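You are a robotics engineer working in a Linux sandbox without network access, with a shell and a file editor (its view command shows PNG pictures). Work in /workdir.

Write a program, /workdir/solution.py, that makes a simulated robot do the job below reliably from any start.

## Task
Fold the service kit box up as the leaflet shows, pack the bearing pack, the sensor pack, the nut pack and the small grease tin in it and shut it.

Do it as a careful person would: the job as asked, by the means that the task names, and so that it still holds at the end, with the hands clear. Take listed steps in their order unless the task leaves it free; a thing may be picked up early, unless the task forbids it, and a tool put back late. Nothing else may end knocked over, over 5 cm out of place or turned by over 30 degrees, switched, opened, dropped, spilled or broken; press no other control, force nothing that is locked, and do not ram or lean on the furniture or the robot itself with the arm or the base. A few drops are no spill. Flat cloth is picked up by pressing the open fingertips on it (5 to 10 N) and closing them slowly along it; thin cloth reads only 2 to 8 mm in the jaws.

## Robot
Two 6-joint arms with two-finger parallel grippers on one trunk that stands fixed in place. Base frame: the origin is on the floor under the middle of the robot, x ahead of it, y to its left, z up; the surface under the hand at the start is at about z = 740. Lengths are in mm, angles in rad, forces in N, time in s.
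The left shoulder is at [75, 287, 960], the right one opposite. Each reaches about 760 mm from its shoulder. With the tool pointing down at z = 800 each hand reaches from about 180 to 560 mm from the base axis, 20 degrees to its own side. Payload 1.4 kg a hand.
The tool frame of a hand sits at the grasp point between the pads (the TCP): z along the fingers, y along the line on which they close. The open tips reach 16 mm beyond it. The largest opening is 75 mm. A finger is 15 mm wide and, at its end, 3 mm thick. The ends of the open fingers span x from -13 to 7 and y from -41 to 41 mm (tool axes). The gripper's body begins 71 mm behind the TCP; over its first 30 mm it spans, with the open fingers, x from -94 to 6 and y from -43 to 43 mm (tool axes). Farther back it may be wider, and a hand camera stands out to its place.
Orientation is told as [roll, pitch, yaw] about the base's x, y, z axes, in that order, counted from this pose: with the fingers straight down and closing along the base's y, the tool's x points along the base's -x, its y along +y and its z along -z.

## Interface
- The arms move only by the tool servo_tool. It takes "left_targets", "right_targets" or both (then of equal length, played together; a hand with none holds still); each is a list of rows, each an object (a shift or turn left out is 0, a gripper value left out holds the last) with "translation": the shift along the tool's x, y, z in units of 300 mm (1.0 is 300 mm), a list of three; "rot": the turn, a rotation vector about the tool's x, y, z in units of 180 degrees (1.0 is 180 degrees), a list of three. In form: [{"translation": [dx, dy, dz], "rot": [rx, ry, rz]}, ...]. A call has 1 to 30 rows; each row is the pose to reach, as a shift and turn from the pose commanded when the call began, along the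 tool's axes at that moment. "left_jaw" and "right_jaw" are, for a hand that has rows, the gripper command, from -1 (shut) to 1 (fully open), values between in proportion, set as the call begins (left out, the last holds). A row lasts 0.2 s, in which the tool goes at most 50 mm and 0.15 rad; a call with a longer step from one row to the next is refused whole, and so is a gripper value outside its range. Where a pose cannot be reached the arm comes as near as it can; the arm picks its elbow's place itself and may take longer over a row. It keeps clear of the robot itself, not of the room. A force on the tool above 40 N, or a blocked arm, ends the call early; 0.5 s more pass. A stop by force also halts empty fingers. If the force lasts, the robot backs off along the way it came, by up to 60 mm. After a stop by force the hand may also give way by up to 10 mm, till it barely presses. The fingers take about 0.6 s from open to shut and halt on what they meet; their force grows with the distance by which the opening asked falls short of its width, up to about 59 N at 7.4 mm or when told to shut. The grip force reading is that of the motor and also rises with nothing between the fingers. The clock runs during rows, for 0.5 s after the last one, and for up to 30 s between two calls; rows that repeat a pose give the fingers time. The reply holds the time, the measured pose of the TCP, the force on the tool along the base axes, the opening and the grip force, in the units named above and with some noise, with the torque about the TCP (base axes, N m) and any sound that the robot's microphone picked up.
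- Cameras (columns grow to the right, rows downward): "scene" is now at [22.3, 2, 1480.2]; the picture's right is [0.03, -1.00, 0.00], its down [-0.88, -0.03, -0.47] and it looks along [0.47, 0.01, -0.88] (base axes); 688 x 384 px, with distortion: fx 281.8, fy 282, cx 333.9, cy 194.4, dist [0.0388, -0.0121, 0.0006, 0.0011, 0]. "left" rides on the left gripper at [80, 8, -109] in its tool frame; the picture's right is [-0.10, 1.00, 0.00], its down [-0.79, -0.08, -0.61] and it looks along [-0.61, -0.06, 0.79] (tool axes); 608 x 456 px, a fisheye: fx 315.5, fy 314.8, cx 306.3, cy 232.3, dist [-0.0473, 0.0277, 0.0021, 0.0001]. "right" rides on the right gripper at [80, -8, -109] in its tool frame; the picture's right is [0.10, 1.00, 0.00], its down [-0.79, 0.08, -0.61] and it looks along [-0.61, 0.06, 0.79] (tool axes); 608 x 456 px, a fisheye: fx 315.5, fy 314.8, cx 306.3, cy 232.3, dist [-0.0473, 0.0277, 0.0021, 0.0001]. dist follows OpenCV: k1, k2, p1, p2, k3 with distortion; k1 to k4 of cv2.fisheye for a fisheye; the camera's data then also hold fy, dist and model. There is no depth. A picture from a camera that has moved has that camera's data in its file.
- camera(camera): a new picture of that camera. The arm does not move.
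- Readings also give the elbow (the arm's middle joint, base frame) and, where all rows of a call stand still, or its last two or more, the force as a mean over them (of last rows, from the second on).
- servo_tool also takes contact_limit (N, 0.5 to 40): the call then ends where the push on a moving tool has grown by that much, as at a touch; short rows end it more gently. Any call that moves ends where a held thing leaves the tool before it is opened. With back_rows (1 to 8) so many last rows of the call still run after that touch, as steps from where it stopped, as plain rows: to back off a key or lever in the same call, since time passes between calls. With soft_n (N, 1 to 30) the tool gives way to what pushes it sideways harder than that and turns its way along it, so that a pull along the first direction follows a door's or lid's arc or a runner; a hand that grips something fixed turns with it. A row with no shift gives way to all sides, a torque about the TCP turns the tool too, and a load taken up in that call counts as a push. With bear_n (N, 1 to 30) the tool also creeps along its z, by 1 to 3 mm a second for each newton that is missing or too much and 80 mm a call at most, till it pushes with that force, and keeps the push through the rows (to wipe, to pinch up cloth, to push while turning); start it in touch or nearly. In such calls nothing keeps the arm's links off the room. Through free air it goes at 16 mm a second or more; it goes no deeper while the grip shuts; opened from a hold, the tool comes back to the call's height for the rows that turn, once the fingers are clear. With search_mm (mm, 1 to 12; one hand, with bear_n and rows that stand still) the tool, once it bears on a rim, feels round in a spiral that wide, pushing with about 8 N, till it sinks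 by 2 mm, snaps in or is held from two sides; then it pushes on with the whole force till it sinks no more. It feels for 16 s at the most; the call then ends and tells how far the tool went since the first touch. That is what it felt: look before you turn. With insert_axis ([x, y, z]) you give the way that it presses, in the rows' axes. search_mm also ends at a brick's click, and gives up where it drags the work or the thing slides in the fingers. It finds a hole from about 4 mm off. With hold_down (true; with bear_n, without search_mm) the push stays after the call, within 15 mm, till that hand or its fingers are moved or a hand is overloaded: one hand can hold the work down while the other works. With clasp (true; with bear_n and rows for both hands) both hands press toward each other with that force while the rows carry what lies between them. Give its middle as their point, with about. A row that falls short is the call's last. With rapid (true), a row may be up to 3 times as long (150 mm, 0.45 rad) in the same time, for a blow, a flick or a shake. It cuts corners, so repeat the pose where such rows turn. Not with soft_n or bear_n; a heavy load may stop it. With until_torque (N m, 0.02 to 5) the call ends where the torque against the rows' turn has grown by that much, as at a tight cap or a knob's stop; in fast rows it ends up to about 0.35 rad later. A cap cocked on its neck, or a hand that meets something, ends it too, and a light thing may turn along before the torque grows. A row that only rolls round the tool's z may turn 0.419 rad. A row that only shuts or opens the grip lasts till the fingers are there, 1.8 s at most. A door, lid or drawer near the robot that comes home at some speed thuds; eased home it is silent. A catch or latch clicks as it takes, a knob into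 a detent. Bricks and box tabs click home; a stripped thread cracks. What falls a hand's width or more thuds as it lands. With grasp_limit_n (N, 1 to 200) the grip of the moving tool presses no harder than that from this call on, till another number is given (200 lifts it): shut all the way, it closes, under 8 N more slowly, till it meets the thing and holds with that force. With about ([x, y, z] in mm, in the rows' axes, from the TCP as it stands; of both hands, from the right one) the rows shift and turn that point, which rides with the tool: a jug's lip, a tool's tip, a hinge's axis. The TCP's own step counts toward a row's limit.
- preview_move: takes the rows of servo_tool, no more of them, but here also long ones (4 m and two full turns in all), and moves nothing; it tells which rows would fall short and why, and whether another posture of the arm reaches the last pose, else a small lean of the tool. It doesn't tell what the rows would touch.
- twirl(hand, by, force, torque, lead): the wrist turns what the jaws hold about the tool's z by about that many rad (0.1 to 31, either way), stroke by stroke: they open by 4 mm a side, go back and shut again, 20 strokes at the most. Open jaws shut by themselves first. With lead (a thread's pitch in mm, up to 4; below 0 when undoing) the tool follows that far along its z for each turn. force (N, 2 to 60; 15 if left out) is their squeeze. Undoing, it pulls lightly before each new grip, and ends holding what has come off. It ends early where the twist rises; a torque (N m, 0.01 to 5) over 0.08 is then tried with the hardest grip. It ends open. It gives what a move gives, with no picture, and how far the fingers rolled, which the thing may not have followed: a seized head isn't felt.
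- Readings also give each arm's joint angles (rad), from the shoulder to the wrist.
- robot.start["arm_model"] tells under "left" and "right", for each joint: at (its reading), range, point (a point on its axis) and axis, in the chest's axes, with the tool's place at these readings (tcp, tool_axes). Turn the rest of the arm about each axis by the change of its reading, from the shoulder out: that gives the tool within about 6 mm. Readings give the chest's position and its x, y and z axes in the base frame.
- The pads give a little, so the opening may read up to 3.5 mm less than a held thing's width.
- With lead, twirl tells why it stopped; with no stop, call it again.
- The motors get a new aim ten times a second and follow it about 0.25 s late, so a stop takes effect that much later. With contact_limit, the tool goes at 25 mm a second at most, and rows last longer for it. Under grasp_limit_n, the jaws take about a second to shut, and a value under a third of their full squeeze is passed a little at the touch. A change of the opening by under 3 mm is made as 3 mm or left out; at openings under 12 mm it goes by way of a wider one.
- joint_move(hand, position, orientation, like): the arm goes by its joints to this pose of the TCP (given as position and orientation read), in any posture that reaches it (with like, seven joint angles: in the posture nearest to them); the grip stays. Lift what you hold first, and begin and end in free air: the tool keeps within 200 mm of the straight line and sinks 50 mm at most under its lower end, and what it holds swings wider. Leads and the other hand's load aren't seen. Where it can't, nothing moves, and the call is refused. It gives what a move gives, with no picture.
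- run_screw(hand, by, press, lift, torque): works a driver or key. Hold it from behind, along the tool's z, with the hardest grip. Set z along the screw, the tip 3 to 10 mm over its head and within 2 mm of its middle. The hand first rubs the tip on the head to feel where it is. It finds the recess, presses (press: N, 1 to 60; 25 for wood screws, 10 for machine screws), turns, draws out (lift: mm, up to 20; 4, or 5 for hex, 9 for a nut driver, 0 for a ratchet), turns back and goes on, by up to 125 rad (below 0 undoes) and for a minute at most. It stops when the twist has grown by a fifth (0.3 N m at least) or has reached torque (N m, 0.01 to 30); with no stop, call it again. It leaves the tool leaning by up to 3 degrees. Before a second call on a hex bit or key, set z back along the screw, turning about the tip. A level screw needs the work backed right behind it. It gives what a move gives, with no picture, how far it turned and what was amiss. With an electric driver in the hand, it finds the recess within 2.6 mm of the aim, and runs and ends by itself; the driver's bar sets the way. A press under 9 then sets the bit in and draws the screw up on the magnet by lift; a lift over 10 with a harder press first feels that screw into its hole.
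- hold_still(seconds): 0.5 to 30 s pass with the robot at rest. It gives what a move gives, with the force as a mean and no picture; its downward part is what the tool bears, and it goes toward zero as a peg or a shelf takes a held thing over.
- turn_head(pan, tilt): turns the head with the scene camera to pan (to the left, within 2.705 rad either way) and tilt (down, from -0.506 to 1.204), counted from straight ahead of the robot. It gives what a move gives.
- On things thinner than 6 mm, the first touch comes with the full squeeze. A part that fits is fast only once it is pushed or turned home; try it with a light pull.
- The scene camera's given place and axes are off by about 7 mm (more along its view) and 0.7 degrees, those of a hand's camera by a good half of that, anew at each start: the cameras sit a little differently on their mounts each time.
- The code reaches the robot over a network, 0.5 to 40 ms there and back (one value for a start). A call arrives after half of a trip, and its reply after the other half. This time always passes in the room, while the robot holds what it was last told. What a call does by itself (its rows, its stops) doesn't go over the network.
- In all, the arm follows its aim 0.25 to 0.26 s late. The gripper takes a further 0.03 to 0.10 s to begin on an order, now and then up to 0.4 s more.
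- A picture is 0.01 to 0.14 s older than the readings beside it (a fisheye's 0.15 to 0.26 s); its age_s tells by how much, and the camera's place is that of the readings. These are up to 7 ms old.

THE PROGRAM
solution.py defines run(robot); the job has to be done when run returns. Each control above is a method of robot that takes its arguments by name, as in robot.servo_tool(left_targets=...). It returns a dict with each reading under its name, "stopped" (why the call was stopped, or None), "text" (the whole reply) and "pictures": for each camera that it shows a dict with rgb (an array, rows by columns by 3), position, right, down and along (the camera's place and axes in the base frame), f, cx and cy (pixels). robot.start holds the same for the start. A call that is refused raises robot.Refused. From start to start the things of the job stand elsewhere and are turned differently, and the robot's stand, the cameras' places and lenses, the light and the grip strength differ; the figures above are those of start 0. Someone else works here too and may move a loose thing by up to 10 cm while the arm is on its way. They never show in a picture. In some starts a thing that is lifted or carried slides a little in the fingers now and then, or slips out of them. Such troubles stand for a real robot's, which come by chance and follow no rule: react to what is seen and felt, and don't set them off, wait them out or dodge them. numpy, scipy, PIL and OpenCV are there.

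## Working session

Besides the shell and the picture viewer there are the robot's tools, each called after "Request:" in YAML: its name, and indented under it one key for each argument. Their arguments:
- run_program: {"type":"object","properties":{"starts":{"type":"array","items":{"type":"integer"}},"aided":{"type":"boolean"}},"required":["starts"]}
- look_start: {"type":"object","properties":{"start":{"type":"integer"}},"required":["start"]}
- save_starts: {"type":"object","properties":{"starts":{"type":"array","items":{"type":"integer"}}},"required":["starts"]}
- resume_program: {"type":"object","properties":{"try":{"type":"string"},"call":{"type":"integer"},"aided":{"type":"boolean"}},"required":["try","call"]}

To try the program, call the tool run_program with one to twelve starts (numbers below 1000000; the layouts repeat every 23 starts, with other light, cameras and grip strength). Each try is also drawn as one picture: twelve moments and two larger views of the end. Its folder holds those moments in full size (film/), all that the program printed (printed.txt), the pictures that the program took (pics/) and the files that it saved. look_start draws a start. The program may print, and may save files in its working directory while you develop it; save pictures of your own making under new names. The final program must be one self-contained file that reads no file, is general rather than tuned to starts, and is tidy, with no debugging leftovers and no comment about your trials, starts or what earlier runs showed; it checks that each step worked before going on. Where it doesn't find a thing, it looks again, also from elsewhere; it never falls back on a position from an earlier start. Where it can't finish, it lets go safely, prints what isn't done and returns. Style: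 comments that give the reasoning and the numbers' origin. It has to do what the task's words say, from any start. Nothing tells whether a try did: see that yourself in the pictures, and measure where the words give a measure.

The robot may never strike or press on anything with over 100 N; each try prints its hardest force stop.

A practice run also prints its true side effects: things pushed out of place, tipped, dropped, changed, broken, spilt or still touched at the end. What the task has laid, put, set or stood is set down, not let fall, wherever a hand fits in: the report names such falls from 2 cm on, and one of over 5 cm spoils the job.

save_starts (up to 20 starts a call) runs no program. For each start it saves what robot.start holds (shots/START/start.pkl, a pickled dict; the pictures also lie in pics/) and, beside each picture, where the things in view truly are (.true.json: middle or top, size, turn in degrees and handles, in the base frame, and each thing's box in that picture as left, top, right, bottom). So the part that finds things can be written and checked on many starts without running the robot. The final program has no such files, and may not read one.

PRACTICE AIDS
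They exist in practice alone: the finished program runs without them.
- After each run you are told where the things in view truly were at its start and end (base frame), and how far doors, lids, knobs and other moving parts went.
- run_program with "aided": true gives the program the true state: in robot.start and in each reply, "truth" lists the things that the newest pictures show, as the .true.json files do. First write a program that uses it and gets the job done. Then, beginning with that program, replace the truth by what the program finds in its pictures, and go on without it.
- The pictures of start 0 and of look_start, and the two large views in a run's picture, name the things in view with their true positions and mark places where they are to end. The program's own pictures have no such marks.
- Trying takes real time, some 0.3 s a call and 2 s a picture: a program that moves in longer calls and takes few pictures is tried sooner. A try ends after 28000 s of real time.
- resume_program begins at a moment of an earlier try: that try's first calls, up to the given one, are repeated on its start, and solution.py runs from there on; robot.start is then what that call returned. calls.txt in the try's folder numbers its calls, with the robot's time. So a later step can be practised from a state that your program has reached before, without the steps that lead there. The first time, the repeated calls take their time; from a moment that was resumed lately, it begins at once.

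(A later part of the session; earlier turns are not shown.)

```bash
cd /workdir; cat src/c_arms.py src/d_space.py
```

```text
# ---------------------------------------------------------------- moving the arms
# The joints are springs with friction. To exert a force, the aim is set off by the joints' give under it,
# and to get where it is told, each joint is aimed beyond its goal by the play that friction leaves.

STIFFNESS = np.array([80, 80, 80, 10, 10, 10.0])               # N m / rad, from lag against force readings
PLAY = np.array([0.004, 0.009, 0.008, 0.006, 0.004, 0.006])     # rad, from lag in free air
AIM_LOW, AIM_HIGH = Q_LOW - (0, 0, 0.1, 0, 0, 0) + 0.005, Q_HIGH - 0.005
ROW_TIME = 0.2


class Key:
    """A pose of a hand, with the force that it is to exert at a point of the tool."""

    def __init__(self, pose, force=(0, 0, 0), point=(0, 0, TIP)):
        self.pose, self.force, self.point = pose, np.asarray(force, float), np.asarray(point, float)

    def pushing(self, force):
        return Key(self.pose, force, self.point)

    def shifted(self, shift):
        return Key(frame(shift) @ self.pose, (0, 0, 0), self.point)


def key_at(base, place, R, point=(0, 0, TIP), force=(0, 0, 0)):
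    """The key that has a point of the tool at a place; place, R and force are in the frame `base`."""
    return Key(base @ frame(np.asarray(place, float) - R @ point, R), turn(base, force), point)


def short_rows(paths):
    """The poses that follow the first one of each path, with more between them where needed: a row may be 50 mm and 0.15 rad long."""
    rows = {hand: [] for hand in paths}
    for legs in zip(*(zip(poses, poses[1:]) for poses in paths.values())):
        count = int((np.array([separation(a, b) for a, b in legs]) / (48, 0.145)).max()) + 1
        for hand, (a, b) in zip(paths, legs):
            rows[hand] += [blend(a, b, (i + 1) / count) for i in range(count)]
    return rows


class Arms:
    def __init__(self, robot, errors):
        self.robot, self.errors, self.reply = robot, errors, robot.start
        self.carrying, self.clicks = False, 0
        self.command, self.goal, self.play, self.key = {}, {}, {}, {}
        self.jaw = {hand: self.opening(hand) for hand in HANDS}
        for hand in HANDS:
            self.restart(hand)

    def restart(self, hand):
        """Go on from where the hand stands, as the robot does after a call that ended early."""
        self.command[hand] = read_pose(self.reply, hand)
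        self.goal[hand], self.play[hand] = self.joints(hand), np.zeros(6)
        self.key[hand] = Key(self.pose(hand))

    def joints(self, hand):
        return solve(hand, read_pose(self.reply, hand))[0]

    def pose(self, hand):
        return true_pose(hand, self.joints(hand), self.errors(hand))

    def opening(self, hand):
        return self.reply[hand + "_opening"]

    def joints_for(self, hand, pose):
        return motor_angles(hand, pose, self.errors(hand))

    def move(self, speed=80, spin=40, jaws=None, grip=None, rest=1, **paths):
        """Lead hands through lists of keys, in step, at so many mm and degrees a second."""
        paths = {hand: [self.key[hand]] + (keys if isinstance(keys, list) else [keys]) for hand, keys in paths.items()}
        rows = {hand: [] for hand in paths}
        for i in range(max(len(keys) for keys in paths.values()) - 1):
            legs = {hand: (keys[min(i, len(keys) - 1)], keys[min(i + 1, len(keys) - 1)]) for hand, keys in paths.items()}
            count = 1
            for a, b in legs.values():
                way = np.linalg.norm(apply(a.pose, b.point) - apply(b.pose, b.point))
                angle = np.degrees(separation(a.pose, b.pose)[1])
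                # Forces change by 4 N a row at most, so that nothing is struck.
                count = max(count, way / (speed * ROW_TIME), angle / (spin * ROW_TIME), np.linalg.norm(a.force - b.force) / 4)
            for hand, (a, b) in legs.items():
                for s in np.linspace(0, 1, int(np.ceil(count)) + 1)[1:]:
                    q, room = self.joints_for(hand, blend(a.pose, b.pose, s, b.point))
                    if room < 0:
                        raise Trouble(f"a pose is out of the {hand} arm's reach")
                    torques = (1 - s) * joint_torques(hand, q, a.force, a.point) + s * joint_torques(hand, q, b.force, b.point)
                    rows[hand].append((q, torques / STIFFNESS))
        for hand, keys in paths.items():
            self.key[hand] = keys[-1]
        return self.play_rows(rows, jaws, grip, rest)

    def move_joints(self, hand, path, jaws=None):
        """Go through free air along a line of joint angles."""
        rows = []
        for a, b in zip([self.goal[hand]] + path[:-1], path):
            count = int(max(abs(b - a).max() / 0.1, separation(forward(hand, a), forward(hand, b))[0] / 32)) + 1
            rows += [(a + (b - a) * s, np.zeros(6)) for s in np.linspace(0, 1, count + 1)[1:]]
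        self.key[hand] = Key(true_pose(hand, path[-1], self.errors(hand)))
        return self.play_rows({hand: rows}, jaws, None, 1)

    def play_rows(self, rows, jaws, grip, rest):
        """Send rows of (joint angles, give); True if they ran to their end."""
        aims = {hand: [self.command[hand]] for hand in rows}
        for hand, steps in rows.items():
            for q, give in steps + steps[-1:] * rest:
                self.play[hand] = np.clip(self.play[hand] + 3 * (q - self.goal[hand]), -PLAY, PLAY)
                self.goal[hand] = q
                aims[hand].append(forward(hand, np.clip(q + self.play[hand] + give, AIM_LOW, AIM_HIGH)))
        extras = {} if grip is None else {"grasp_limit_n": grip}
        for hand, opening in (jaws or {}).items():
            extras[hand + "_jaw"], self.jaw[hand] = min(opening / 37.5 - 1, 1.0), opening
        aims = short_rows(aims)
        while any(aims.values()):
            for hand, poses in aims.items():
                steps = [inverse(self.command[hand]) @ T for T in poses[:30]]
                extras[hand + "_targets"] = [{"translation": (T[:3, 3] / 300).tolist(), "rot": (rotvec(T[:3, :3]) / np.pi).tolist()}
                                             for T in steps]
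                self.command[hand] = poses[:30][-1]
            self.take(self.robot.servo_tool(**extras))
            extras, stop = {}, self.reply["stopped"] or ""
            if "left the tool" in stop and not self.carrying:
                # Card slides in the fingers by design. The stop has let both arms go slack: take up their forces and go on.
                row = re.search(r"row (\d+)", stop)
                row = max(int(row.group(1)) - 1, 0) if row else len(steps) - 1
                count = len(aims[hand])
                for hand in HANDS:
                    poses = aims.get(hand, [self.command[hand]] * count)[row:]
                    self.command[hand] = read_pose(self.reply, hand)
                    aims[hand] = [blend(self.command[hand], poses[0], s) for s in (0, 0.25, 0.5, 0.75)] + poses
                aims = short_rows(aims)
            elif stop or any("reach" in name for name in self.reply):
                print("STOP", stop, [self.reply[k] for k in self.reply if "reach" in k])  # DEV
                for hand in HANDS if stop else rows:
                    self.restart(hand)
                return False
            else:
                aims = {hand: poses[30:] for hand, poses in aims.items()}
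        return True

    def take(self, reply):
        self.reply = reply
        self.clicks += str(reply.get("heard")).count("click")
        if reply.get("heard"): print("heard", reply["heard"])  # DEV

    def wait(self, seconds):
        self.take(self.robot.hold_still(seconds=seconds))


# ---------------------------------------------------------------- keeping clear

class Step:
    """A key of a hand, with its opening, the box as it then is, and the panels that its fingers may touch.

    The hand gets there at `speed` (mm/s) and `spin` (degrees/s), and stays for `hold` seconds. With `grip` (N) the
    fingers shut on the way; `opening` then is the width that they are expected to stop at. Along `steer` the key's
    force is only a guess, to be corrected by where the hand gets to.
    """

    def __init__(self, key, opening, box, touching=(), speed=60, spin=35, grip=None, hold=0, steer=None):
        self.key, self.opening, self.box, self.touching = key, opening, box, list(touching)
        self.speed, self.spin, self.grip, self.hold, self.steer = speed, spin, grip, hold, steer


def self_clearance(balls, other):
    least = trunk_gap(balls) - 30
    return least if other is None else min(least, ball_gap(balls, other) - 22)


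class Space:
    def __init__(self, arms, eyes):
        self.arms, self.eyes = arms, eyes
        self.grip = dict.fromkeys(HANDS)
        self.chance = np.random.default_rng(0)

    def body(self, hand):
        return arm_balls(hand, self.arms.goal[hand], self.arms.opening(hand))

    def clearance(self, hand, q, pose, opening, box, touching=(), other=None):
        """The least gap between an arm and all else, beyond the margin that each thing needs."""
        balls = arm_balls(hand, q, opening)
        least = self_clearance(balls, other)
        tool = hand_balls(hand, opening)
        balls[:len(tool)] = place_balls(pose, tool)
        fingers = 2 * len(FINGER)
        gaps = np.vstack([box.gaps(balls), balls[:, 2] - balls[:, 3] - TABLE, self.eyes.other_gaps(balls)])
        gaps[np.append(among(touching), ["table" in touching, False]), :len(tool) if "body" in touching else fingers] = np.inf
        return min(least, gaps[:, :fingers].min() - 2, gaps[:, fingers:].min() - 8)

    def postures(self, hand, key):
        """The motor angles for a key, those that are aimed at to get its force, and the room to the limits."""
        q, room = self.arms.joints_for(hand, key.pose)
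        if room < 0 or not key.force.any():
            return q, q, room
        aim = q + joint_torques(hand, q, key.force, key.point) / STIFFNESS
        return q, aim, min(room, joint_room(aim) + 0.04, 0.5 - abs(aim - q).max())

    def ease(self, hand, steps, other=None, at_least=0):
        """How comfortably a hand can do these steps: 0 just about, 45 at best; None if worse than at_least."""
        joints, reach, clear = [], 25, 20
        for step in steps:
            q, aim, room = self.postures(hand, step.key)
            reach = min(reach, 100 * room - 4)
            if reach < 0 or reach + clear < at_least or (joints and abs(q - joints[-1][0]).max() > 2):
                return None
            joints.append((q, aim))
        for (q, aim), step in zip(joints, steps):
            clear = min(clear, self.clearance(hand, q, step.key.pose, step.opening, step.box, step.touching, other))
            if aim is not q:
                # The robot judges its own body's safety by the aim.
                clear = min(clear, self_clearance(arm_balls(hand, aim, step.opening), other))
            if clear < 0 or reach + clear < at_least:
                return None
        return reach + clear

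    def choose(self, hand, options, plan, other=None):
        """Of the options (cost, arguments of plan), the best one's steps, arguments and merit; None if none is possible."""
        best, merit = None, -np.inf
        for cost, arguments in sorted(options, key=lambda option: option[0]):
            if 45 - cost <= merit:
                break
            steps = plan(*arguments)
            ease = self.ease(hand, steps, other, merit + cost)
            if ease is not None:
                merit = ease - cost
                best = steps, arguments, merit
        return best

    def swept(self, hand, steps):
        return np.vstack([arm_balls(hand, q, step.opening) for step in steps
                          for q in self.postures(hand, step.key)[:1 + step.key.force.any()]])

    def route(self, hand, goal, opening):
        """Joint angles that lead clear of everything to the goal: straight, or by two trees that grow together."""
        start, other, errors = self.arms.goal[hand], self.body(OTHER[hand]), self.eyes.errors(hand)

        def gap(q):
            return self.clearance(hand, q, true_pose(hand, q, errors), opening, self.eyes.box, (), other)

        ends = [(q, gap(q)) for q in (start, goal)]

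        def free(a, b):
            for s in self.chance.permutation(np.linspace(0, 1, int(abs(b - a).max() / 0.04) + 2)):
                q = a + (b - a) * s
                # The margin is 15 mm, but only grows slowly from what the two ends have.
                if gap(q) < min(15, *(clear - 2 + 15 * abs(q - end).max() for end, clear in ends)):
                    return False
            return True

        trees = [[start]], [[goal]]
        for attempt in range(400):
            first, second = trees[attempt % 2], trees[1 - attempt % 2]
            if attempt:
                lift = self.chance.uniform(0, 0.5) * np.array([0, -1, 0, 1, 0, 0])
                q = first[0][0] + (second[0][0] - first[0][0]) * self.chance.uniform(0, 0.6) + lift
                q = np.clip(q + self.chance.normal(0, 0.05 + attempt / 400, 6), Q_LOW + 0.05, Q_HIGH - 0.05)
                branch = min(first, key=lambda path: np.linalg.norm(path[-1] - q))
                if not free(branch[-1], q):
                    continue
                first.append(branch + [q])
            for branch in sorted(second, key=lambda path: np.linalg.norm(path[-1] - first[-1][-1]))[:2]:
                if free(first[-1][-1], branch[-1]):
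                    path = (first[-1] + branch[::-1])[::-1 if attempt % 2 else 1]
                    short = [0]
                    while short[-1] < len(path) - 1:
                        short.append(next(i for i in range(len(path) - 1, 0, -1)
                                          if i == short[-1] + 1 or free(path[short[-1]], path[i])))
                    return [path[i] for i in short[1:]]
        raise Trouble(f"the {hand} arm finds no free way")

    def travel(self, hand, pose, opening):
        """Take a hand through free air to a pose."""
        for _ in range(3):
            goal, room = self.arms.joints_for(hand, pose)
            if room < 0:
                raise Trouble(f"a pose is out of the {hand} arm's reach")
            path = self.route(hand, goal, max(opening, self.arms.opening(hand)))
            if self.arms.move_joints(hand, path, {hand: opening} if opening != self.arms.jaw[hand] else None):
                return
        raise Trouble(f"the {hand} arm is stopped on its way")

    def perform(self, hand, steps):
        """Do steps, as many as may be in one move; True if none was stopped."""
        keys, extra = [], 0.0
        for step, following in zip(steps, steps[1:] + [None]):
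            if step.steer is not None:
                extra = self.steer(hand, step, extra)
                continue
            keys.append(step.key)
            jaw = 0 if step.grip else step.opening
            changes = jaw != self.arms.jaw[hand] or (step.grip or self.grip[hand]) != self.grip[hand]
            if not changes and not step.hold and following and following.steer is None and (following.speed, following.spin, following.grip) == (step.speed, step.spin, step.grip) \
                    and (step.grip or following.opening == step.opening):
                continue
            self.grip[hand] = step.grip or self.grip[hand]
            if not self.arms.move(step.speed, step.spin, {hand: jaw} if changes else None, step.grip if changes else None,
                                  (7 if step.grip else 3) if changes else 1, **{hand: keys}):
                return False
            keys = []
            if step.hold:
                self.arms.wait(step.hold)
                self.eyes.note("held", hand)  # DEV
        return True

    def steer(self, hand, step, extra):
        """Push with the step's force and `extra` newtons more; return the extra that it truly needs."""
        key, guess = step.key, step.key.force @ step.steer
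        for pause in [0] + [step.hold / 3] * 3 * (step.hold > 0):
            self.arms.move(step.speed, step.spin, rest=1 + int(pause / ROW_TIME), **{hand: key.pushing(key.force + extra * step.steer)})
            lag = (apply(key.pose, key.point) - apply(self.arms.pose(hand), key.point)) @ step.steer
            give = 1000 * (joint_torques(hand, self.arms.goal[hand], step.steer, key.point) ** 2 / STIFFNESS).sum()
            if VERBOSE: self.eyes.note(f"steer {guess:.1f}{extra:+.1f} lag {lag:.1f} give {give:.1f}", hand)  # DEV
            extra = np.clip(extra + 0.7 * lag / max(give, 1), -guess, guess + 2)
        return extra

    def park(self, hand):
        """Out to its own side, where it hides nothing from the head's camera and leaves the other arm room."""
        self.travel(hand, frame((300, -470 * SIGN[hand], 1000), axes(-UP, (-1, 0.6 * SIGN[hand], 0))), self.arms.jaw[hand])


def leanings(base, towards, tilt):
    """Tool orientations with their cost; free of cost is leaning the fingers by `tilt` degrees along `towards`."""
    wanted = unit(towards) * sin(tilt) - UP * cos(tilt)
    options = []
    for lean, count in ((0, 1), (15, 6), (30, 12), (45, 12)):
        for around in np.arange(count) * 360 / count:
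            z = np.array([sin(lean) * cos(around), sin(lean) * sin(around), -cos(lean)])
            cost = np.degrees(np.arccos(np.clip(z @ wanted, -1, 1))) / 3
            options += [(cost, base[:3, :3] @ axes(z, (cos(roll), sin(roll), 0))) for roll in range(0, 360, 45)]
    return options
```

```bash
cd /workdir; cat src/f_fold.py; cat dev/stub.py
```

```text
# ---------------------------------------------------------------- folding

TORQUE = 1.25                      # N mm that a mm of crease resists with while it is being folded
SET = 0.58                         # the share of a fold that stays once it has been held for some seconds

# Where a hand may hold the blank down: panel, cost (the nearer to the floor the better), place in the flat blank.
HOLDING_SPOTS = [(name, cost, (x, y)) for name, cost, y in (("floor", 0, -35), ("floor", 0, 35), ("front", 2, -102), ("back", 2, 102),
                                                            ("inner", 6, -158), ("lid", 6, 170)) for x in (0, -50, 50)]
LID_SPOTS = [("lid", cost, (x, y)) for cost, y in ((0, 190), (3, 160)) for x in (0, -40, 40)]


def crease_length(name):
    panel = PANELS[name]
    p = apply(inverse(panel.crease), np.column_stack([panel.outline, np.zeros(len(panel.outline))]))
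    return np.ptp(p[p[:, 0] < 0.5, 1])


def across(elevation, sign, lean=0):
    """In a crease's frame: fingers that point at the crease from this elevation and close across it."""
    return axes((-cos(elevation), 0, -sin(elevation)), (0, sign, 0)) @ ry(np.radians(lean))


def with_children(name):
    return [name] + [other for child in CREASES if PANELS[child].parent == name for other in with_children(child)]


def against(key, way, box, names, opening=0):
    """Shift a key along `way` to where its fingers just touch these panels, coming from that way."""
    balls = place_balls(key.pose, hand_balls("left", opening)[:2 * len(FINGER)])
    shift = 60.0
    for _ in range(12):
        gap = box.gaps(balls + np.append(way * shift, 0))[among(names)].min()
        shift -= gap
        if gap < 0.3 or shift < -10:
            break
    return key.shifted(way * shift)


def flank_slope(R, outward):
    """By how many degrees the flank of the shut fingers that faces against `outward` looks upward."""
    near, far = (turn(frame(R=R), [(x, y, z) for x in (6, back) for y in (-thick, thick)]) for z, thick, back in ((16, 3, -6), (0, 5.3, -18)))
    run = (far @ outward).min() - (near @ outward).min()
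    return np.degrees(np.arctan2(run, 16 * -R[2, 2]))


def polar(radius, angle):
    """A vector in a crease's frame."""
    return np.array([radius * cos(angle), 0, radius * sin(angle)])


def stages(start, end, step):
    return np.linspace(start, end, int(abs(end - start) / step) + 2)


def drawn_out(step, way, box=None):
    """The step that has the fingers drawn back along their length."""
    return Step(step.key.shifted(-way * step.key.pose[:3, 2]), step.opening, box or step.box)


class Folder:
    def __init__(self, arms, eyes, space):
        self.arms, self.eyes, self.space = arms, eyes, space

    def go(self, hand, steps):
        self.space.travel(hand, steps[0].key.pose, steps[0].opening)
        return self.space.perform(hand, steps[1:])

    def back_off(self, hand, way=55):
        """Draw the fingers out along their length."""
        key = self.arms.key[hand]
        self.arms.move(**{hand: [key.pushing((0, 0, 0)), key.shifted(-way * key.pose[:3, 2])]})

    def pinch_plan(self, name, length, along, sign, lean, top):
        box = self.eyes.box
        C, start = box.crease(name, along), box.angles[name]
        corner = -6 * np.sign(lean)
        lead = max(start, 0) + 4.5           # by this the panel is ahead of the line between the fingertips
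        span = length * cos(lead)
        weight = 26 if start < 8 else 20
        touching = ["table", PANELS[name].parent] + with_children(name)

        def step(z, tilt, opening, press=0, inward=0.0, **manner):
            inward *= np.clip((35 - tilt) / 20, 0, 1) * (1 if start < 8 else 0.6)
            key = key_at(C, (-5, 0, z), across(90 + tilt, sign, lean), (corner, -sign * opening / 2, TIP), (-inward * press, 0, -press))
            return Step(key, opening, box.but({name: tilt + lead}), touching, **manner)

        wide = span + 14
        steps = [step(40, -4.5, wide), step(7, -4.5, wide), step(0, -4.5, wide, 1, speed=12), step(0, -4.5, wide, weight, speed=12),
                 step(0, -4.5, wide, weight, 0.31, speed=12), step(0, -4.5, span + 2, weight, 0.31, grip=11)]
        steps += [step(0, tilt, span + 1, weight, 0.31, grip=11, spin=5) for tilt in np.linspace(-4.5, top, 4)[1:]]
        steps[-1].hold = 8
        steps += [Step(steps[-1].key.pushing((0, 0, -press)), 75, steps[-1].box, touching) for press in (10, 0)]
        return steps + [drawn_out(steps[-1], 50, box)]

    def pinch_up(self, name, length, top=38):
        """Lift a panel that lies flat: one fingertip presses beside its crease, the other pinches its edge."""
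        reach = crease_length(name) / 2 - 30
        options = [(abs(along) / 30 + abs(lean) + (top - angle) * 1.5, (name, length, along, sign, lean, angle))
                   for along in (0, -reach, reach) for sign in (1, -1) for lean in (0, -15, 15, -30, 30)
                   for angle in np.arange(top, 19, -5)]
        choices = {hand: self.space.choose(hand, options, self.pinch_plan) for hand in HANDS}
        hand = max(HANDS, key=lambda hand: choices[hand][2] if choices[hand] else -np.inf)
        if choices[hand] is None:
            raise Trouble(f"the {name} cannot be reached")
        print("pinch", hand, [str(a) for a in choices[hand][1]])  # DEV
        self.make_room(hand, choices[hand][0])
        self.go(hand, choices[hand][0])

    def make_room(self, hand, steps):
        if ball_gap(self.space.swept(hand, steps[::2] + steps[-1:]), self.space.body(OTHER[hand])) < 40:
            self.space.park(OTHER[hand])

    def lift(self, name, length, least=13):
        for _ in range(5):
            if sum(self.eyes.box.angles[other] for other in ([name] if name != "top" else [name, "inner"])) >= least:
                return
            self.pinch_up(name, length)
            self.eyes.look()
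        raise Trouble(f"the {name} does not come up")

    def hold_plan(self, spot, R, boxes):
        """Shut fingertips pressing on a panel that lies on the table."""
        key = key_at(self.eyes.box.base, (*spot, CARD + 1), self.eyes.box.base[:3, :3].T @ R, force=(0, 0, -20))
        flat = [name for name in PANELS if boxes[0].lies_flat(name)]
        return [Step(key.shifted(-65 * R[:, 2]), 0, boxes[0])] + [Step(key, 0, box, flat + ["table"]) for box in boxes]

    def with_holder(self, options, plan, until=None, spots=HOLDING_SPOTS):
        """Choose a hand and its steps, and how the other one holds a panel down meanwhile; start holding."""
        options = {hand: list(options) for hand in HANDS}
        choices = {hand: self.space.choose(hand, options[hand], plan) for hand in HANDS}
        for _ in range(8):
            hand = max(HANDS, key=lambda hand: choices[hand][2] if choices[hand] else -np.inf)
            if choices[hand] is None:
                break
            other, (steps, arguments, _) = OTHER[hand], choices[hand]
            held = steps[:until]
            boxes = [step.box for step in held[::max(len(held) // 3, 1)] + held[-1:]]
            holds = [(cost + extra, (spot, R, boxes)) for name, extra, spot in spots
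                     if all(box.lies_flat(name) for box in boxes)
                     for cost, R in leanings(np.eye(4), (0.5, SIGN[other], 0), 30)]
            holding = self.space.choose(other, holds, self.hold_plan, self.space.swept(hand, held[::2] + held[-1:]))
            if holding is not None:
                print("holder", other, holding[1][0], holding[1][1][:, 2].round(2), f"{holding[2]:.0f} worker", [a if np.isscalar(a) else a[:, 2].round(1).tolist() for a in arguments], f"{choices[hand][2]:.0f}")  # DEV
                self.make_room(other, holding[0][:2])
                self.space.travel(other, holding[0][0].key.pose, 0)
                key = holding[0][1].key
                self.arms.move(60, **{other: [key.shifted(6 * UP), key.shifted(2 * UP), key.shifted(-2 * UP), key]})
                return hand, steps
            options[hand] = [option for option in options[hand] if option[1] is not arguments]
            choices[hand] = self.space.choose(hand, options[hand], plan)
        raise Trouble("the two hands find no room to work together")

    def two_handed(self, options, plan, spots=HOLDING_SPOTS):
        hand, steps = self.with_holder(options, plan, None, spots)
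        self.go(hand, steps)
        self.back_off(OTHER[hand])

    def push(self, box, name, along, R, effort=1.0, finger=0.0):
        """Shut fingers that push a panel round a level crease: by its edge while it is low, later on its face."""
        C, family = box.crease(name, along), [name] if name.startswith("side") else with_children(name)
        corners = apply(inverse(C), np.vstack([box.corners(other) for other in family if other == name or box.angles[other] < 50])) * (1, 0, 1)
        edge = turn(C, corners[np.linalg.norm(corners, axis=1).argmax()])
        span, out = np.linalg.norm(edge), unit(edge)
        normal, level = np.cross(C[:3, 1], out), np.cross(C[:3, 1], UP)
        rise = np.degrees(np.arctan2(out[2], out @ level)) % 360
        face = np.clip((rise - 60) / 30, 0, 1)
        radius = span - face * np.clip(0.3 * span, 17, 45)
        tip = C[:3, 3] + radius * out + (1 - face) * 17 * R[:, 2]
        tip[2] = max(tip[2], TABLE + 4)
        key = against(key_at(np.eye(4), tip, R, (0, finger, TIP)), level if rise < 90 else normal, box, family, 2 * abs(finger))
        # Friction lifts the edge only while the fingers also push toward the crease.
        slant = np.clip(rise + flank_slope(R, level) + 15, 28, 90)
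        lift = TORQUE * crease_length(name) / radius
        force = -effort * lift * normal - (1 - face) * max(lift * cos(slant) / sin(slant), 6 * cos(rise)) * out
        return Step(key.pushing(force), 2 * abs(finger), box, with_children(name) + ["table"], speed=25 if span < 120 else 45,
                    steer=-normal if effort else None)

    def push_plan(self, name, top, along, R, finger=0.0):
        box = self.eyes.box
        start = box.angles[name]
        steps = [self.push(box.but({name: angle}), name, along, R, float(angle > start), finger) for angle in stages(start, top, 15)]
        beside = Step(steps[0].key.shifted(17 * box.crease(name)[:3, 0]), steps[0].opening, box, ["table"])
        touch = Step(steps[0].key.pushing((0, 0, 0)), steps[0].opening, box, steps[0].touching, speed=25)
        return [drawn_out(beside, 50), beside, touch] + steps

    def sweep_plan(self, name, top, along, R):
        steps = self.push_plan(name, top, along, R)
        steps[-1].hold = 10
        # The way back ends where the panel no longer follows.
        steps += [Step(step.key.pushing((0, 0, 0)), 0, step.box, step.touching) for step in steps[-2:2:-1]
                  if step.box.angles[name] > SET * top - 15]
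        return steps + [drawn_out(steps[-1], 55)]

    def push_options(self, name, top):
        reach = crease_length(name) / 2 - 25
        outward = self.eyes.box.crease(name)[:3, 0]
        return [(cost + abs(along) / 30 + max(-flank_slope(R, outward), 0), (name, top, along, R))
                for along in (0, -reach, reach) for cost, R in leanings(np.eye(4), -outward, 15)]

    def sweep(self, name, top):
        self.two_handed(self.push_options(name, top), self.sweep_plan, LID_SPOTS if PANELS[name].parent == "lid" else HOLDING_SPOTS)

    def twist_plan(self, name, top, radius, depth, sign, lean, carrier, upright):
        """Fingers that reach down along a steep crease, hold the panel by its faces and turn it."""
        box = self.eyes.box
        start, held = box.angles[name], box.but({carrier: upright})
        down = -np.sign(box.crease(name)[2, 1])

        def step(shape, angle, opening, **manner):
            fold = frame(R=ry(-np.radians(angle)))
            R = (held.crease(name) @ fold)[:3, :3] @ axes((0, down, 0), (sign, 0, 0)) @ ry(np.radians(lean))
            key = key_at(np.eye(4), apply(shape.crease(name) @ fold, (radius, down * depth, 0)), R)
            return Step(key, opening, shape.but({name: angle}), [name, "flap"], **manner)

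        wide = 30 + abs(upright - box.angles[carrier]) / 2
        steps = [step(box, start, wide), step(held, start, wide)] + [step(held, angle, 3, grip=40) for angle in stages(start, top, 25)]
        steps[-1].hold = 12
        rest = min(SET * top, 90)
        steps += [step(held, rest, 3, grip=40), step(box, rest, 3, grip=40), step(box, rest, 24)]
        return [drawn_out(steps[0], 45)] + steps + [drawn_out(steps[-1], 45)]

    def twist(self, name, top, depth, carrier, uprights):
        length = PANELS[name].length
        options = [(abs(lean) / 2 + 2 * less + i, (name, top - less, length - 9 - (7 if sign < 0 else 0), depth, sign, lean, carrier, upright))
                   for sign in (1, -1) for lean in (0, -12, 12, -24, 24) for less in (0, 8, 16) for i, upright in enumerate(uprights)]
        self.two_handed(options, self.twist_plan)

    def roll_plan(self, along, sign):
        """Open fingers astride the front wall: the leading one rolls the inner wall over, the other backs the front."""
        box = self.eyes.box
        start, top, inner = (box.angles[name] for name in ("front", "top", "inner"))
        C, family = box.crease("front", sign * along), with_children("front")
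        touching, wide = family + ["front ear+", "front ear-"], 52

        def on_wall(front, top, over):
            """The spot on the inner wall that the leading fingertip keeps to."""
            return (polar(PANELS["front"].length, front) + polar(PANELS["top"].length, front + top) + polar(34, front + over) +
                    polar(CARD / 2, front + over - 90))

        def step(front, top, over, force, tilt=36, opening=wide):
            key = key_at(C, on_wall(front, top, over), across(90 - tilt, sign), (0, -sign * opening / 2, TIP), force)
            return Step(key, opening, box.but({"front": front, "top": top, "inner": over - top}), touching, speed=25)

        steps = []
        for angle in np.linspace(start, 90, 3):
            steps.append(step(angle, top, top + inner, polar(2.2 * (angle - start) / (90 - start + 1), angle + 90)))
            steps[-1].key = against(steps[-1].key, C[:3, 0], steps[-1].box, family, wide).pushing(steps[-1].key.force)
        steps = [Step(steps[0].key.shifted(turn(C, shift)), wide, box) for shift in ((30, 0, 40), (10, 0, 0))] + steps
        steps += [step(90, 12, over, polar(3.5, 180 + over)) for over in np.linspace(top + inner, 90, 4)[1:]]
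        backing = np.array([CARD / 2, 0, 22])
        for top, over, press, squeeze in ((12, 100, 12, 0), (15, 120, 16, 4), (25, 140, 14, 7), (45, 160, 12, 8), (60, 180, 12, 9)):
            line = on_wall(90, top, over) - backing
            tilt = np.clip(np.degrees(np.arctan2(line[2], -line[0])) - (over - 100) / 10, -5, 36)
            steps.append(step(90, top, over, (0, 0, -press), tilt, np.linalg.norm(line)))
            steps[-1].opening -= squeeze
        done = steps[-1].box.but({"top": 90, "inner": 90, "side+": 90, "side-": 90})

        def seat(lean, height, press, opening=10, grip=8):
            key = key_at(C, (-3.4, 0, height), across(90, sign, lean), (-6, 0, TIP))
            return Step(Key(key.pose, (0, 0, -press), (-85, 0, -71)), opening, done, touching + ["body", "side+", "side-"], speed=20, grip=grip)

        steps += [seat(0, 19, 0), seat(12, 9, 5), seat(24, 9, 10), seat(26, 9, 20), seat(20, 9, 0), seat(20, 9, 0, 26, None)]
        return steps + [drawn_out(steps[-1], 65)]

    def roll(self):
        options = [(abs(along - 40) / 2, (along, sign)) for along in (40, 30, 50) for sign in (1, -1)]
        hand, steps = self.with_holder(options, self.roll_plan)
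        clicks = self.arms.clicks
        self.space.travel(hand, steps[0].key.pose, steps[0].opening)
        self.arms.move(grip=200, **{hand: steps[1].key})
        if self.space.perform(hand, steps[2:-3]):
            for press in (25, 29, 33, 37, 41):
                if self.arms.clicks >= clicks + 2 or not self.arms.move(rest=4, **{hand: steps[-4].key.pushing((0, 0, -press))}):
                    break
                self.eyes.note(f"seat {press}", hand)  # DEV
        self.space.perform(hand, steps[-3:])
        self.back_off(OTHER[hand])

    def flap_plan(self, top, low, along, sign, lean):
        """Fingers that hold the flap by its faces and turn it; the lid leans back as far as the wrist needs."""
        box = self.eyes.box
        back, start = box.angles["back"], box.angles["flap"]

        def step(share, angle, opening, **manner):
            shape = box.but({"back": back + share * min(low - back, 0), "flap": angle})
            key = key_at(shape.crease("flap", along) @ frame(R=ry(-np.radians(angle))), (14, 0, 0), across(0, sign, lean))
            return Step(key, opening, shape, ["flap", "lid"], **manner)

        steps = [step(0, start, 30)] + [step(share, start + share * (top - start), 3, grip=45) for share in np.linspace(0, 1, 6)]
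        steps[-1].hold = 12
        steps += [step(0.6, SET * top, 3, grip=45), step(0.6, SET * top, 26)]
        return [drawn_out(steps[0], 50)] + steps + [drawn_out(steps[-1], 50)]

    def fold_flap(self):
        options = [((118 - top) * 2 + (50 - low) / 4 + abs(lean) / 3 + abs(along - 30) / 10, (top, low, along * sign, sign, lean))
                   for top in (118, 110) for low in (45, 30, 15, 2) for along in (30, 0, 50) for sign in (1, -1) for lean in (0, -15, 15, -30)]
        self.two_handed(options, self.flap_plan)

    def hoist_plan(self, top, along, sign, lean):
        """Fingers that take the standing flap by its faces and lift the lid by it."""
        box = self.eyes.box

        def step(back, bend, opening, **manner):
            shape = box.but({"back": back, "lid": box.angles["lid"] + bend})
            fold = frame(R=ry(-np.radians(box.angles["flap"])))
            key = key_at(shape.crease("flap", along) @ fold, (18, 0, 0), across(-bend, sign, lean))
            return Step(key, opening, shape, ["flap"], **manner)

        start = box.angles["back"]
        steps = [step(start, 0, 30)] + [step(back, min(back - start, 10), 3, grip=30) for back in stages(start, top, 12)]
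        steps[-1].hold = 8
        steps += [step(SET * top, 0, 3, grip=30), step(SET * top, 0, 30)]
        return [drawn_out(steps[0], 45)] + steps + [drawn_out(steps[-1], 45)]

    def hoist(self):
        options = [(abs(along) / 10 + abs(lean) / 3 + (36 - top), (top, along, sign, lean))
                   for top in (36, 28) for along in (0, -30, 30) for sign in (1, -1) for lean in (0, -15, 15, -30, 30)]
        self.two_handed(options, self.hoist_plan)

    def corner_plan(self, along, sign, lean, elevation, boxes):
        """Slightly open fingers astride the front wall's upper edge: one presses on its top, one backs its face."""
        box, half = self.eyes.box, 5
        C, touching = box.crease("front", along), with_children("front")
        key = key_at(C, (2 - 2 * half * sin(elevation), 0, 53), across(elevation, sign, lean), (-6 * np.sign(lean), -sign * half, TIP))
        beside, above = (Step(key.shifted(turn(C, shift)), 2 * half, box, touching, speed=25) for shift in ((10, 0, 4), (0, 0, 3)))
        steps = [Step(key.pushing((0, 0, -12)), 2 * half, later, touching, speed=25) for later in boxes]
        return [drawn_out(beside, 45), beside, above] + steps + [Step(key, 2 * half, boxes[-1], touching), drawn_out(steps[-1], 45)]

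    def lid_plan(self, sign, lean):
        """Open fingers: the leading one pushes the lid over, and the other comes down on its hinge and pins the box."""
        box, half = self.eyes.box.but({"back": 90}), 35
        C = box.crease("back")

        def tilted(tilt):
            return C[:3, :3] @ across(90 - tilt, sign, lean)

        def step(angle, tilt, pin=0.0, press=2.5):
            shape = box.but({"lid": angle, "flap": box.angles["flap"] if angle < 70 else 100})
            lid = shape.crease("lid") @ frame(R=ry(-np.radians(angle)))
            share = press / (press + pin)
            point = (-6 * np.sign(lean), sign * half * (1 - 2 * share), TIP)
            key = key_at(np.eye(4), apply(lid, (7 + 2 * half * share, 0, -CARD / 2)), tilted(tilt), point, press * lid[:3, 2] - pin * UP)
            return Step(key, 2 * half, shape, ["lid", "back"], speed=35)

        steps = self.push_plan("back", 90, 0, tilted(32), -sign * half)
        steps += [self.push(box.but({"lid": max(box.angles["lid"], 15)}), "lid", 0, tilted(32), 1.0, -sign * half)]
        steps += [step(30, 32), step(42, 32)]
        steps += [step(55, 28), step(64, 26), step(64, 26, 12), step(75, 15, 12), step(82, 8, 12), step(90, 0, 6, 5), step(90, 0, 0, 0.1)]
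        return steps + [drawn_out(steps[-1], 70)]

    def tuck_plan(self, along, R, high, low):
        """Shut fingers that push the flap in and go down with it to the front wall."""
        start = high.angles["flap"]
        steps = [self.push(high.but({"flap": angle}), "flap", along, R, float(angle > start)) for angle in stages(start, 104, 15)]
        steps += [self.push(low.but({"flap": 104}), "flap", along, R)]
        away = Step(steps[-1].key.shifted(turn(low.base, (0, -22, 6))), 0, low, ["flap"])
        return [drawn_out(steps[0], 60), drawn_out(steps[0], 10)] + steps + [away, drawn_out(away, 50)]

    def shut(self):
        space = self.space
        options = [(abs(lean) / 3, (sign, lean)) for sign in (1, -1) for lean in (0, -12, 12, -24, 24)]
        hand = "left"
        other = OTHER[hand]
        steps, arguments, merit = space.choose(hand, options, self.lid_plan)
        early, late = steps[:-7], steps[-7:]
        options = [(abs(lean) / 2 + abs(along) / 10 + abs(elevation - 42), (along, sign, lean, elevation, [step.box for step in early[-2:]]))
                   for along in (0, -30, 30) for sign in (1, -1) for lean in (0, -15, 15) for elevation in (42, 35)]
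        holding, a, m = space.choose(other, options, self.corner_plan, space.swept(hand, early[-3:]))
        options = [(cost + abs(along) / 10, (along, R, late[1].box, late[2].box)) for along in (0, -30, 30)
                   for cost, R in leanings(np.eye(4), self.eyes.box.base[:3, 1], 45) if cost < 6]
        tuck, b, n = space.choose(other, options, self.tuck_plan, space.swept(hand, late[1:4]))
        print(arguments, merit, a[:4], m, b[1].round(1).tolist(), n)  # DEV
        self.go(other, holding[:-2])
        self.go(hand, early)
        self.eyes.note("half", hand)  # DEV
        space.perform(other, holding[-2:])
        space.perform(hand, late[:2])
        self.eyes.look(); self.eyes.note("pinned", hand)  # DEV
        self.eyes.box = late[1].box
        self.go(other, tuck[:-3])
        self.eyes.note("tucked", other)  # DEV
        self.arms.move(25, **{hand: late[2].key, other: tuck[-3].key})
        self.eyes.note("in", hand)  # DEV
        space.perform(hand, late[3:4])
        self.eyes.note("deeper", other)  # DEV
        space.perform(other, tuck[-2:])
        self.eyes.note("free", other)  # DEV
        space.perform(hand, late[4:5])
        self.arms.wait(12)
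        self.eyes.note("home", hand)  # DEV
        space.perform(hand, late[5:])


import pickle
np.set_printoptions(precision=1, suppress=True, linewidth=170)
NAMES = {"left side": "side-", "right side": "side+", "left front ear": "front ear-", "right front ear": "front ear+", "left back ear": "back ear-",
         "right back ear": "back ear+", "front wall": "front", "wall top": "top", "inner wall": "inner", "back wall": "back", "lid": "lid", "lid flap": "flap",
         "left lid wing": "wing-", "right lid wing": "wing+"}
SHORT = {n: "".join(w[0] for w in n.rstrip("+-").split()) + n[len(n.rstrip("+-")):] for n in CREASES}
SHORT["flap"] = "fl"; HIDDEN = {}; WATCH = []; VERBOSE = []


class Eyes:
    def __init__(self, robot):
        self.robot, self.truth = robot, {}
        self.box = Shape(np.eye(4), dict.fromkeys(CREASES, 0.0))
        self.take(robot.start)

    def errors(self, hand):
        return CAL[hand]

    def other_gaps(self, balls):
        return np.full(len(balls), 999.0)

    def take(self, reply, keep=False):
        for t in reply.get("truth", []):
            self.truth[t["name"].replace("service kit box ", "")] = t
        if "service kit box" in self.truth and not keep:
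            t = self.truth["service kit box"]
            piv = [self.truth[n]["pivot"] for n in ("back wall", "front wall") if n in self.truth]
            self.box = Shape(on_table(*t["centre"][:2], np.radians(t["yaw"])), {v: self.truth[k]["now"] if k in self.truth else HIDDEN.get(v, 0.0) for k, v in NAMES.items()})

    def look(self, camera="scene"):
        seen = set()
        for camera in ("scene", "left", "right"):
            r = self.robot.camera(camera=camera); self.take(r)
            seen |= {t["name"].replace("service kit box ", "") for t in r["truth"]}
            if all(n in seen for n in NAMES if NAMES[n] in WATCH): break
        self.note("look")

    def note(self, tag, hand=None):
        self.take(self.arms.reply, True) if tag != "look" else None
        t = self.truth["service kit box"]
        o = f"{tag} {self.arms.reply['time_s']:.0f}s {t['centre'][0]:.0f},{t['centre'][1]:.0f},{t['yaw']:.0f},{t['tilt']}| " + " ".join(f"{SHORT[v]}={self.truth[k]['now']:.0f}" for k, v in NAMES.items() if k in self.truth and abs(self.truth[k]["now"]) > 1.5 and (v in WATCH or not WATCH or tag == "look"))
        if hand:
            B = inverse(self.box.base);k = self.arms.key[hand];r = self.arms.reply
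            o += f" | {hand[0]} {apply(B @ self.arms.pose(hand), k.point)} want {apply(B @ k.pose, k.point)} rot {np.degrees(turn(B, rotvec(self.arms.pose(hand)[:3, :3] @ k.pose[:3, :3].T)))} F {turn(B, r[hand + '_contact_force'])} w {r[hand + '_opening']} {r[hand + '_gripper_force']}"
        print(o)


def setup(robot):
    eyes = Eyes(robot); arms = Arms(robot, eyes.errors); eyes.arms = arms; space = Space(arms, eyes)
    eyes.look()
    return eyes, arms, space, Folder(arms, eyes, space)


def why(space, hand, steps, other=None):
    o = []
    for st in steps:
        q, aim, room = space.postures(hand, st.key)
        if room < -0.1: o.append(f"{room * 100:.0f}"); continue
        b = arm_balls(hand, q, st.opening); tool = hand_balls(hand, st.opening); b[:len(tool)] = place_balls(st.key.pose, tool)
        g = st.box.gaps(b); n = 2 * len(FINGER); g[among(st.touching), :n] = 99; g[:, :n] += 6
        c = space.clearance(hand, q, st.key.pose, st.opening, st.box, st.touching, other)
        i, j = np.unravel_index(g.argmin(), g.shape)
        o.append(f"{room * 100:.0f}/{c:.0f}" + ("" if c >= 0 else f"({list(PANELS)[i]},{j - n})" if abs(g.min() - 8 - c) < .1 else "(self)" if abs(self_clearance(b, other) - c) < 3 else "(?)"))
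    return " ".join(o)


_choose = Space.choose
def _loud(self, hand, options, plan, other=None):
    r = _choose(self, hand, options, plan, other)
    if r is None and LOUD:
        ranked = []
        for cost, a in sorted(options, key=lambda o: o[0])[:60]:
            st = plan(*a); ranked.append((-min(min(self.postures(hand, s.key)[2] for s in st), .05), cost, len(ranked), a, st))
        for _, c, _, a, st in sorted(ranked)[:LOUD[0]]:
            print("NO", hand, plan.__name__, [x if np.isscalar(x) else x[:, [0, 2]].T.round(1).tolist() for x in a if np.isscalar(x) or isinstance(x, np.ndarray)], why(self, hand, st, other))
    return r
Space.choose = _loud; LOUD = []
```

Request:
resume_program:
  try: "054_start1"
  call: 228
  aided: true

```text
start 1: the program ran to its end; ended at 956 s after 65 calls; force stops 0; side effects: kit box lid is still touched; picture: runs/055_start1/film.png
truly, at the start (base frame, mm): service kit box middle [389.0, 69.0, 741.0], turned -3.0 degrees; bearing pack middle [422.0, -259.0, 749.0], turned 171.0 degrees; service kit box inside top [389.0, 71.0, 743.0], turned -3.0 degrees; sensor pack middle [522.0, -142.0, 749.0], turned 13.0 degrees; nut pack middle [259.0, -225.0, 749.0], turned 166.0 degrees; small grease tin middle [281.0, -153.0, 749.0], turned -7.0 degrees; service kit box left side middle [272.0, 75.0, 741.0], turned to 0.0 degrees (shut 90.0, open 0.0); service kit box left front ear middle [267.0, -28.0, 741.0], turned to -0.0 degrees (shut 90.0, open 0.0); service kit box left back ear middle [277.0, 176.0, 741.0], turned to 0.0 degrees (shut 90.0, open 0.0); service kit box front wall middle [384.0, -33.0, 741.0], turned to -0.0 degrees (shut 90.0, open 0.0); service kit box wall top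 middle [383.0, -62.0, 741.0], turned to -0.0 degrees (shut 90.0, open 0.0); service kit box back wall middle [394.0, 171.0, 741.0], turned to -0.0 degrees (shut 90.0, open 0.0); service kit box inner wall middle [382.0, -90.0, 741.0], turned to -0.0 degrees (shut 90.0, open 0.0); service kit box left lid wing middle [292.0, 276.0, 741.0], turned to 0.0 degrees (shut 90.0, open 0.0); service kit box right side middle [506.0, 64.0, 741.0], turned to 0.0 degrees (shut 90.0, open 0.0); service kit box right front ear middle [501.0, -39.0, 741.0], turned to -0.0 degrees (shut 90.0, open 0.0)
truly, at the end (base frame, mm): service kit box middle [393.0, 63.0, 742.0], turned -1.0 degrees; bearing pack middle [422.0, -259.0, 749.0], turned 171.0 degrees; service kit box inside top [393.0, 65.0, 743.0], turned -1.0 degrees; sensor pack middle [522.0, -142.0, 749.0], turned 13.0 degrees; nut pack middle [259.0, -225.0, 749.0], turned 166.0 degrees; small grease tin middle [281.0, -153.0, 749.0], turned -7.0 degrees; service kit box lid middle [393.0, 93.0, 838.0], turned to 59.1 degrees (shut 90.0, open 0.0); service kit box lid flap middle [392.0, 17.0, 880.0], turned to 47.2 degrees (shut 90.0, open 0.0); service kit box wall top middle [392.0, -10.0, 793.0], turned to 79.1 degrees (shut 90.0, open 0.0); service kit box left lid wing middle [307.0, 79.0, 825.0], turned to 92.0 degrees (shut 90.0, open 0.0); service kit box front wall middle [392.0, -13.0, 767.0], turned to 89.5 degrees (shut 90.0, open 0.0); service kit box inner wall middle [392.0, -6.0, 769.0], turned to 99.9 degrees (shut 90.0, open 0.0); service kit box right lid wing middle [478.0, 77.0, 825.0], turned to 97.1 degrees (shut 90.0, open 0.0); service kit box right front ear middle [455.0, -11.0, 768.0],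 turned to 89.6 degrees (shut 90.0, open 0.0); service kit box back wall middle [394.0, 144.0, 767.0], turned to 81.3 degrees (shut 90.0, open 0.0); service kit box left back ear middle [330.0, 138.0, 768.0], turned to 89.3 degrees (shut 90.0, open 0.0)
truly, parts that move: service kit box left side turns from 90 (shut) to 0 (open) degrees: 0 at the start, 0 to 89 on the way, 89 at the end; service kit box left front ear turns from 90 (shut) to 0 (open) degrees: -0 at the start, -0 to 89.6 on the way, 89.6 at the end; service kit box left back ear turns from 90 (shut) to 0 (open) degrees: 0 at the start, 0 to 91.7 on the way, 89.3 at the end; service kit box front wall turns from 90 (shut) to 0 (open) degrees: -0 at the start, -0 to 89.6 on the way, 89.5 at the end; service kit box wall top turns from 90 (shut) to 0 (open) degrees: -0 at the start, -0 to 79.2 on the way, 79.1 at the end; service kit box back wall turns from 90 (shut) to 0 (open) degrees: -0 at the start, -0 to 90.6 on the way, 81.3 at the end; service kit box inner wall turns from 90 (shut) to 0 (open) degrees: -0 at the start, -0 to 99.9 on the way, 99.9 at the end; service kit box left lid wing turns from 90 (shut) to 0 (open) degrees: 0 at the start, 0 to 92.5 on the way, 92 at the end
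3
steer 1.2-0.8 lag -2.0 give 4.2 817s 394,65,-1,0| b=68 l=29 fl=22 | l [  0.5  81.9 191.1] want [  0.   83.8 192. ] rot [-0.   0.2  0.5] F [-0.2  1.5  0.8] w 0.0 21.3
steer 1.2-1.1 lag -1.4 give 4.2 821s 394,65,-1,0| b=69 l=29 fl=22 | l [  0.5  82.5 191. ] want [  0.   83.8 192. ] rot [-0.   0.2  0.6] F [-0.2  0.3 -0.6] w 0.0 20.9
steer 1.2-1.2 lag -1.4 give 4.2 825s 394,65,-1,0| b=69 l=28 fl=22 | l [  0.5  82.5 191. ] want [  0.   83.8 192. ] rot [-0.   0.2  0.6] F [-1.2  0.2 -0.6] w 0.0 20.7
steer 1.2-1.2 lag -1.4 give 4.2 829s 394,65,-1,0| b=69 l=28 fl=22 | l [  0.5  82.5 191. ] want [  0.   83.8 192. ] rot [-0.   0.2  0.6] F [0.2 0.9 0.6] w 0.0 21.3
look 837s 394,65,-1,0| s-=89 s+=89 fe-=90 fe+=90 be-=88 be+=88 f=90 t=79 i=100 b=33 l=13 fl=22 w-=92 w+=98
holder right (0, 35) [ 0.2  0.4 -0.9] 33 worker [118, 15, 30, 1, 0] 31
held 867s 394,65,-1,0| b=17 l=13 fl=116 | l [-28.6 239.1  94. ] want [-30.  240.5  89.4] rot [-0.3 -0.3  0.5] F [-0.4 -0.2  1.7] w 1.9 60.4
look 875s 394,65,-1,0| s-=89 s+=89 fe-=90 fe+=90 be-=88 be+=88 f=90 t=79 i=100 b=24 l=12 fl=67 w-=92 w+=98
(1, -12) 34.5657205846053 (0, -1, 0, 42) 44.72008915701038 [[-0.8, 0.6, 0.0], [0.4, 0.6, 0.7], [0.4, 0.6, -0.7]] 27.616648991272278
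half 902s 394,65,-1,0| b=90 l=54 fl=67 | l [ -0.3   8.8 101.5] want [ 0.  14.5 97.6] rot [-1.1  0.6 -0.1] F [-2.3  0.5  0.9] w 69.9 0.4
look 906s 394,65,-1,0| s-=89 s+=89 fe-=90 fe+=90 be-=90 be+=90 f=90 t=79 i=100 b=90 l=64 fl=67 w-=92 w+=98
pinned 906s 394,65,-1,0| b=90 l=64 fl=67 | l [-1.4 56.4 61.9] want [ 0.  60.2 61.9] rot [0.5 0.8 0.1] F [-1.2 -0.1 13.2] w 69.4 0.1
tucked 914s 394,65,-1,0| b=86 l=77 fl=82 | r [  1.4 -60.2  87.8] want [  0.  -60.9  90.2] rot [-1.1  0.3 -0.5] F [-1.2 -4.5  1.2] w 0.0 32.5
in 916s 394,65,-1,0| b=86 l=77 fl=81 | l [-1.5 58.9 58.9] want [ 0.  58.7 58.6] rot [-1.4  1.1  0.3] F [-0.8  4.9 14.2] w 69.9 0.2
deeper 916s 394,66,-1,0| b=88 l=84 fl=59 | r [  0.1 -55.9  83.2] want [  0.  -66.4  63.3] rot [ 4.3 -0.3  1.2] F [-0.5 -1.1  0. ] w 0.0 32.3
free 919s 394,66,-1,0| b=89 l=84 fl=56 | r [   3.2 -121.6  108.8] want [   0.6 -123.8  104.6] rot [-0.   0.  -0.4] F [-0.4  1.  -0.4] w 0.0 32.5
home 932s 394,66,-1,0| b=90 l=86 fl=28 | l [-1.3 36.1 55.9] want [ 0.  37.9 53.7] rot [-1.   1.1  0.5] F [-1.3  1.4  9.3] w 69.9 0.1
look 935s 393,63,-1,0| s-=89 s+=89 fe-=90 fe+=90 be-=89 be+=92 f=90 t=79 i=100 b=81 l=59 fl=47 w-=92 w+=97
look 956s 393,63,-1,0| s-=89 s+=89 fe-=90 fe+=90 be-=89 be+=92 f=90 t=79 i=100 b=81 l=59 fl=47 w-=92 w+=97
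```

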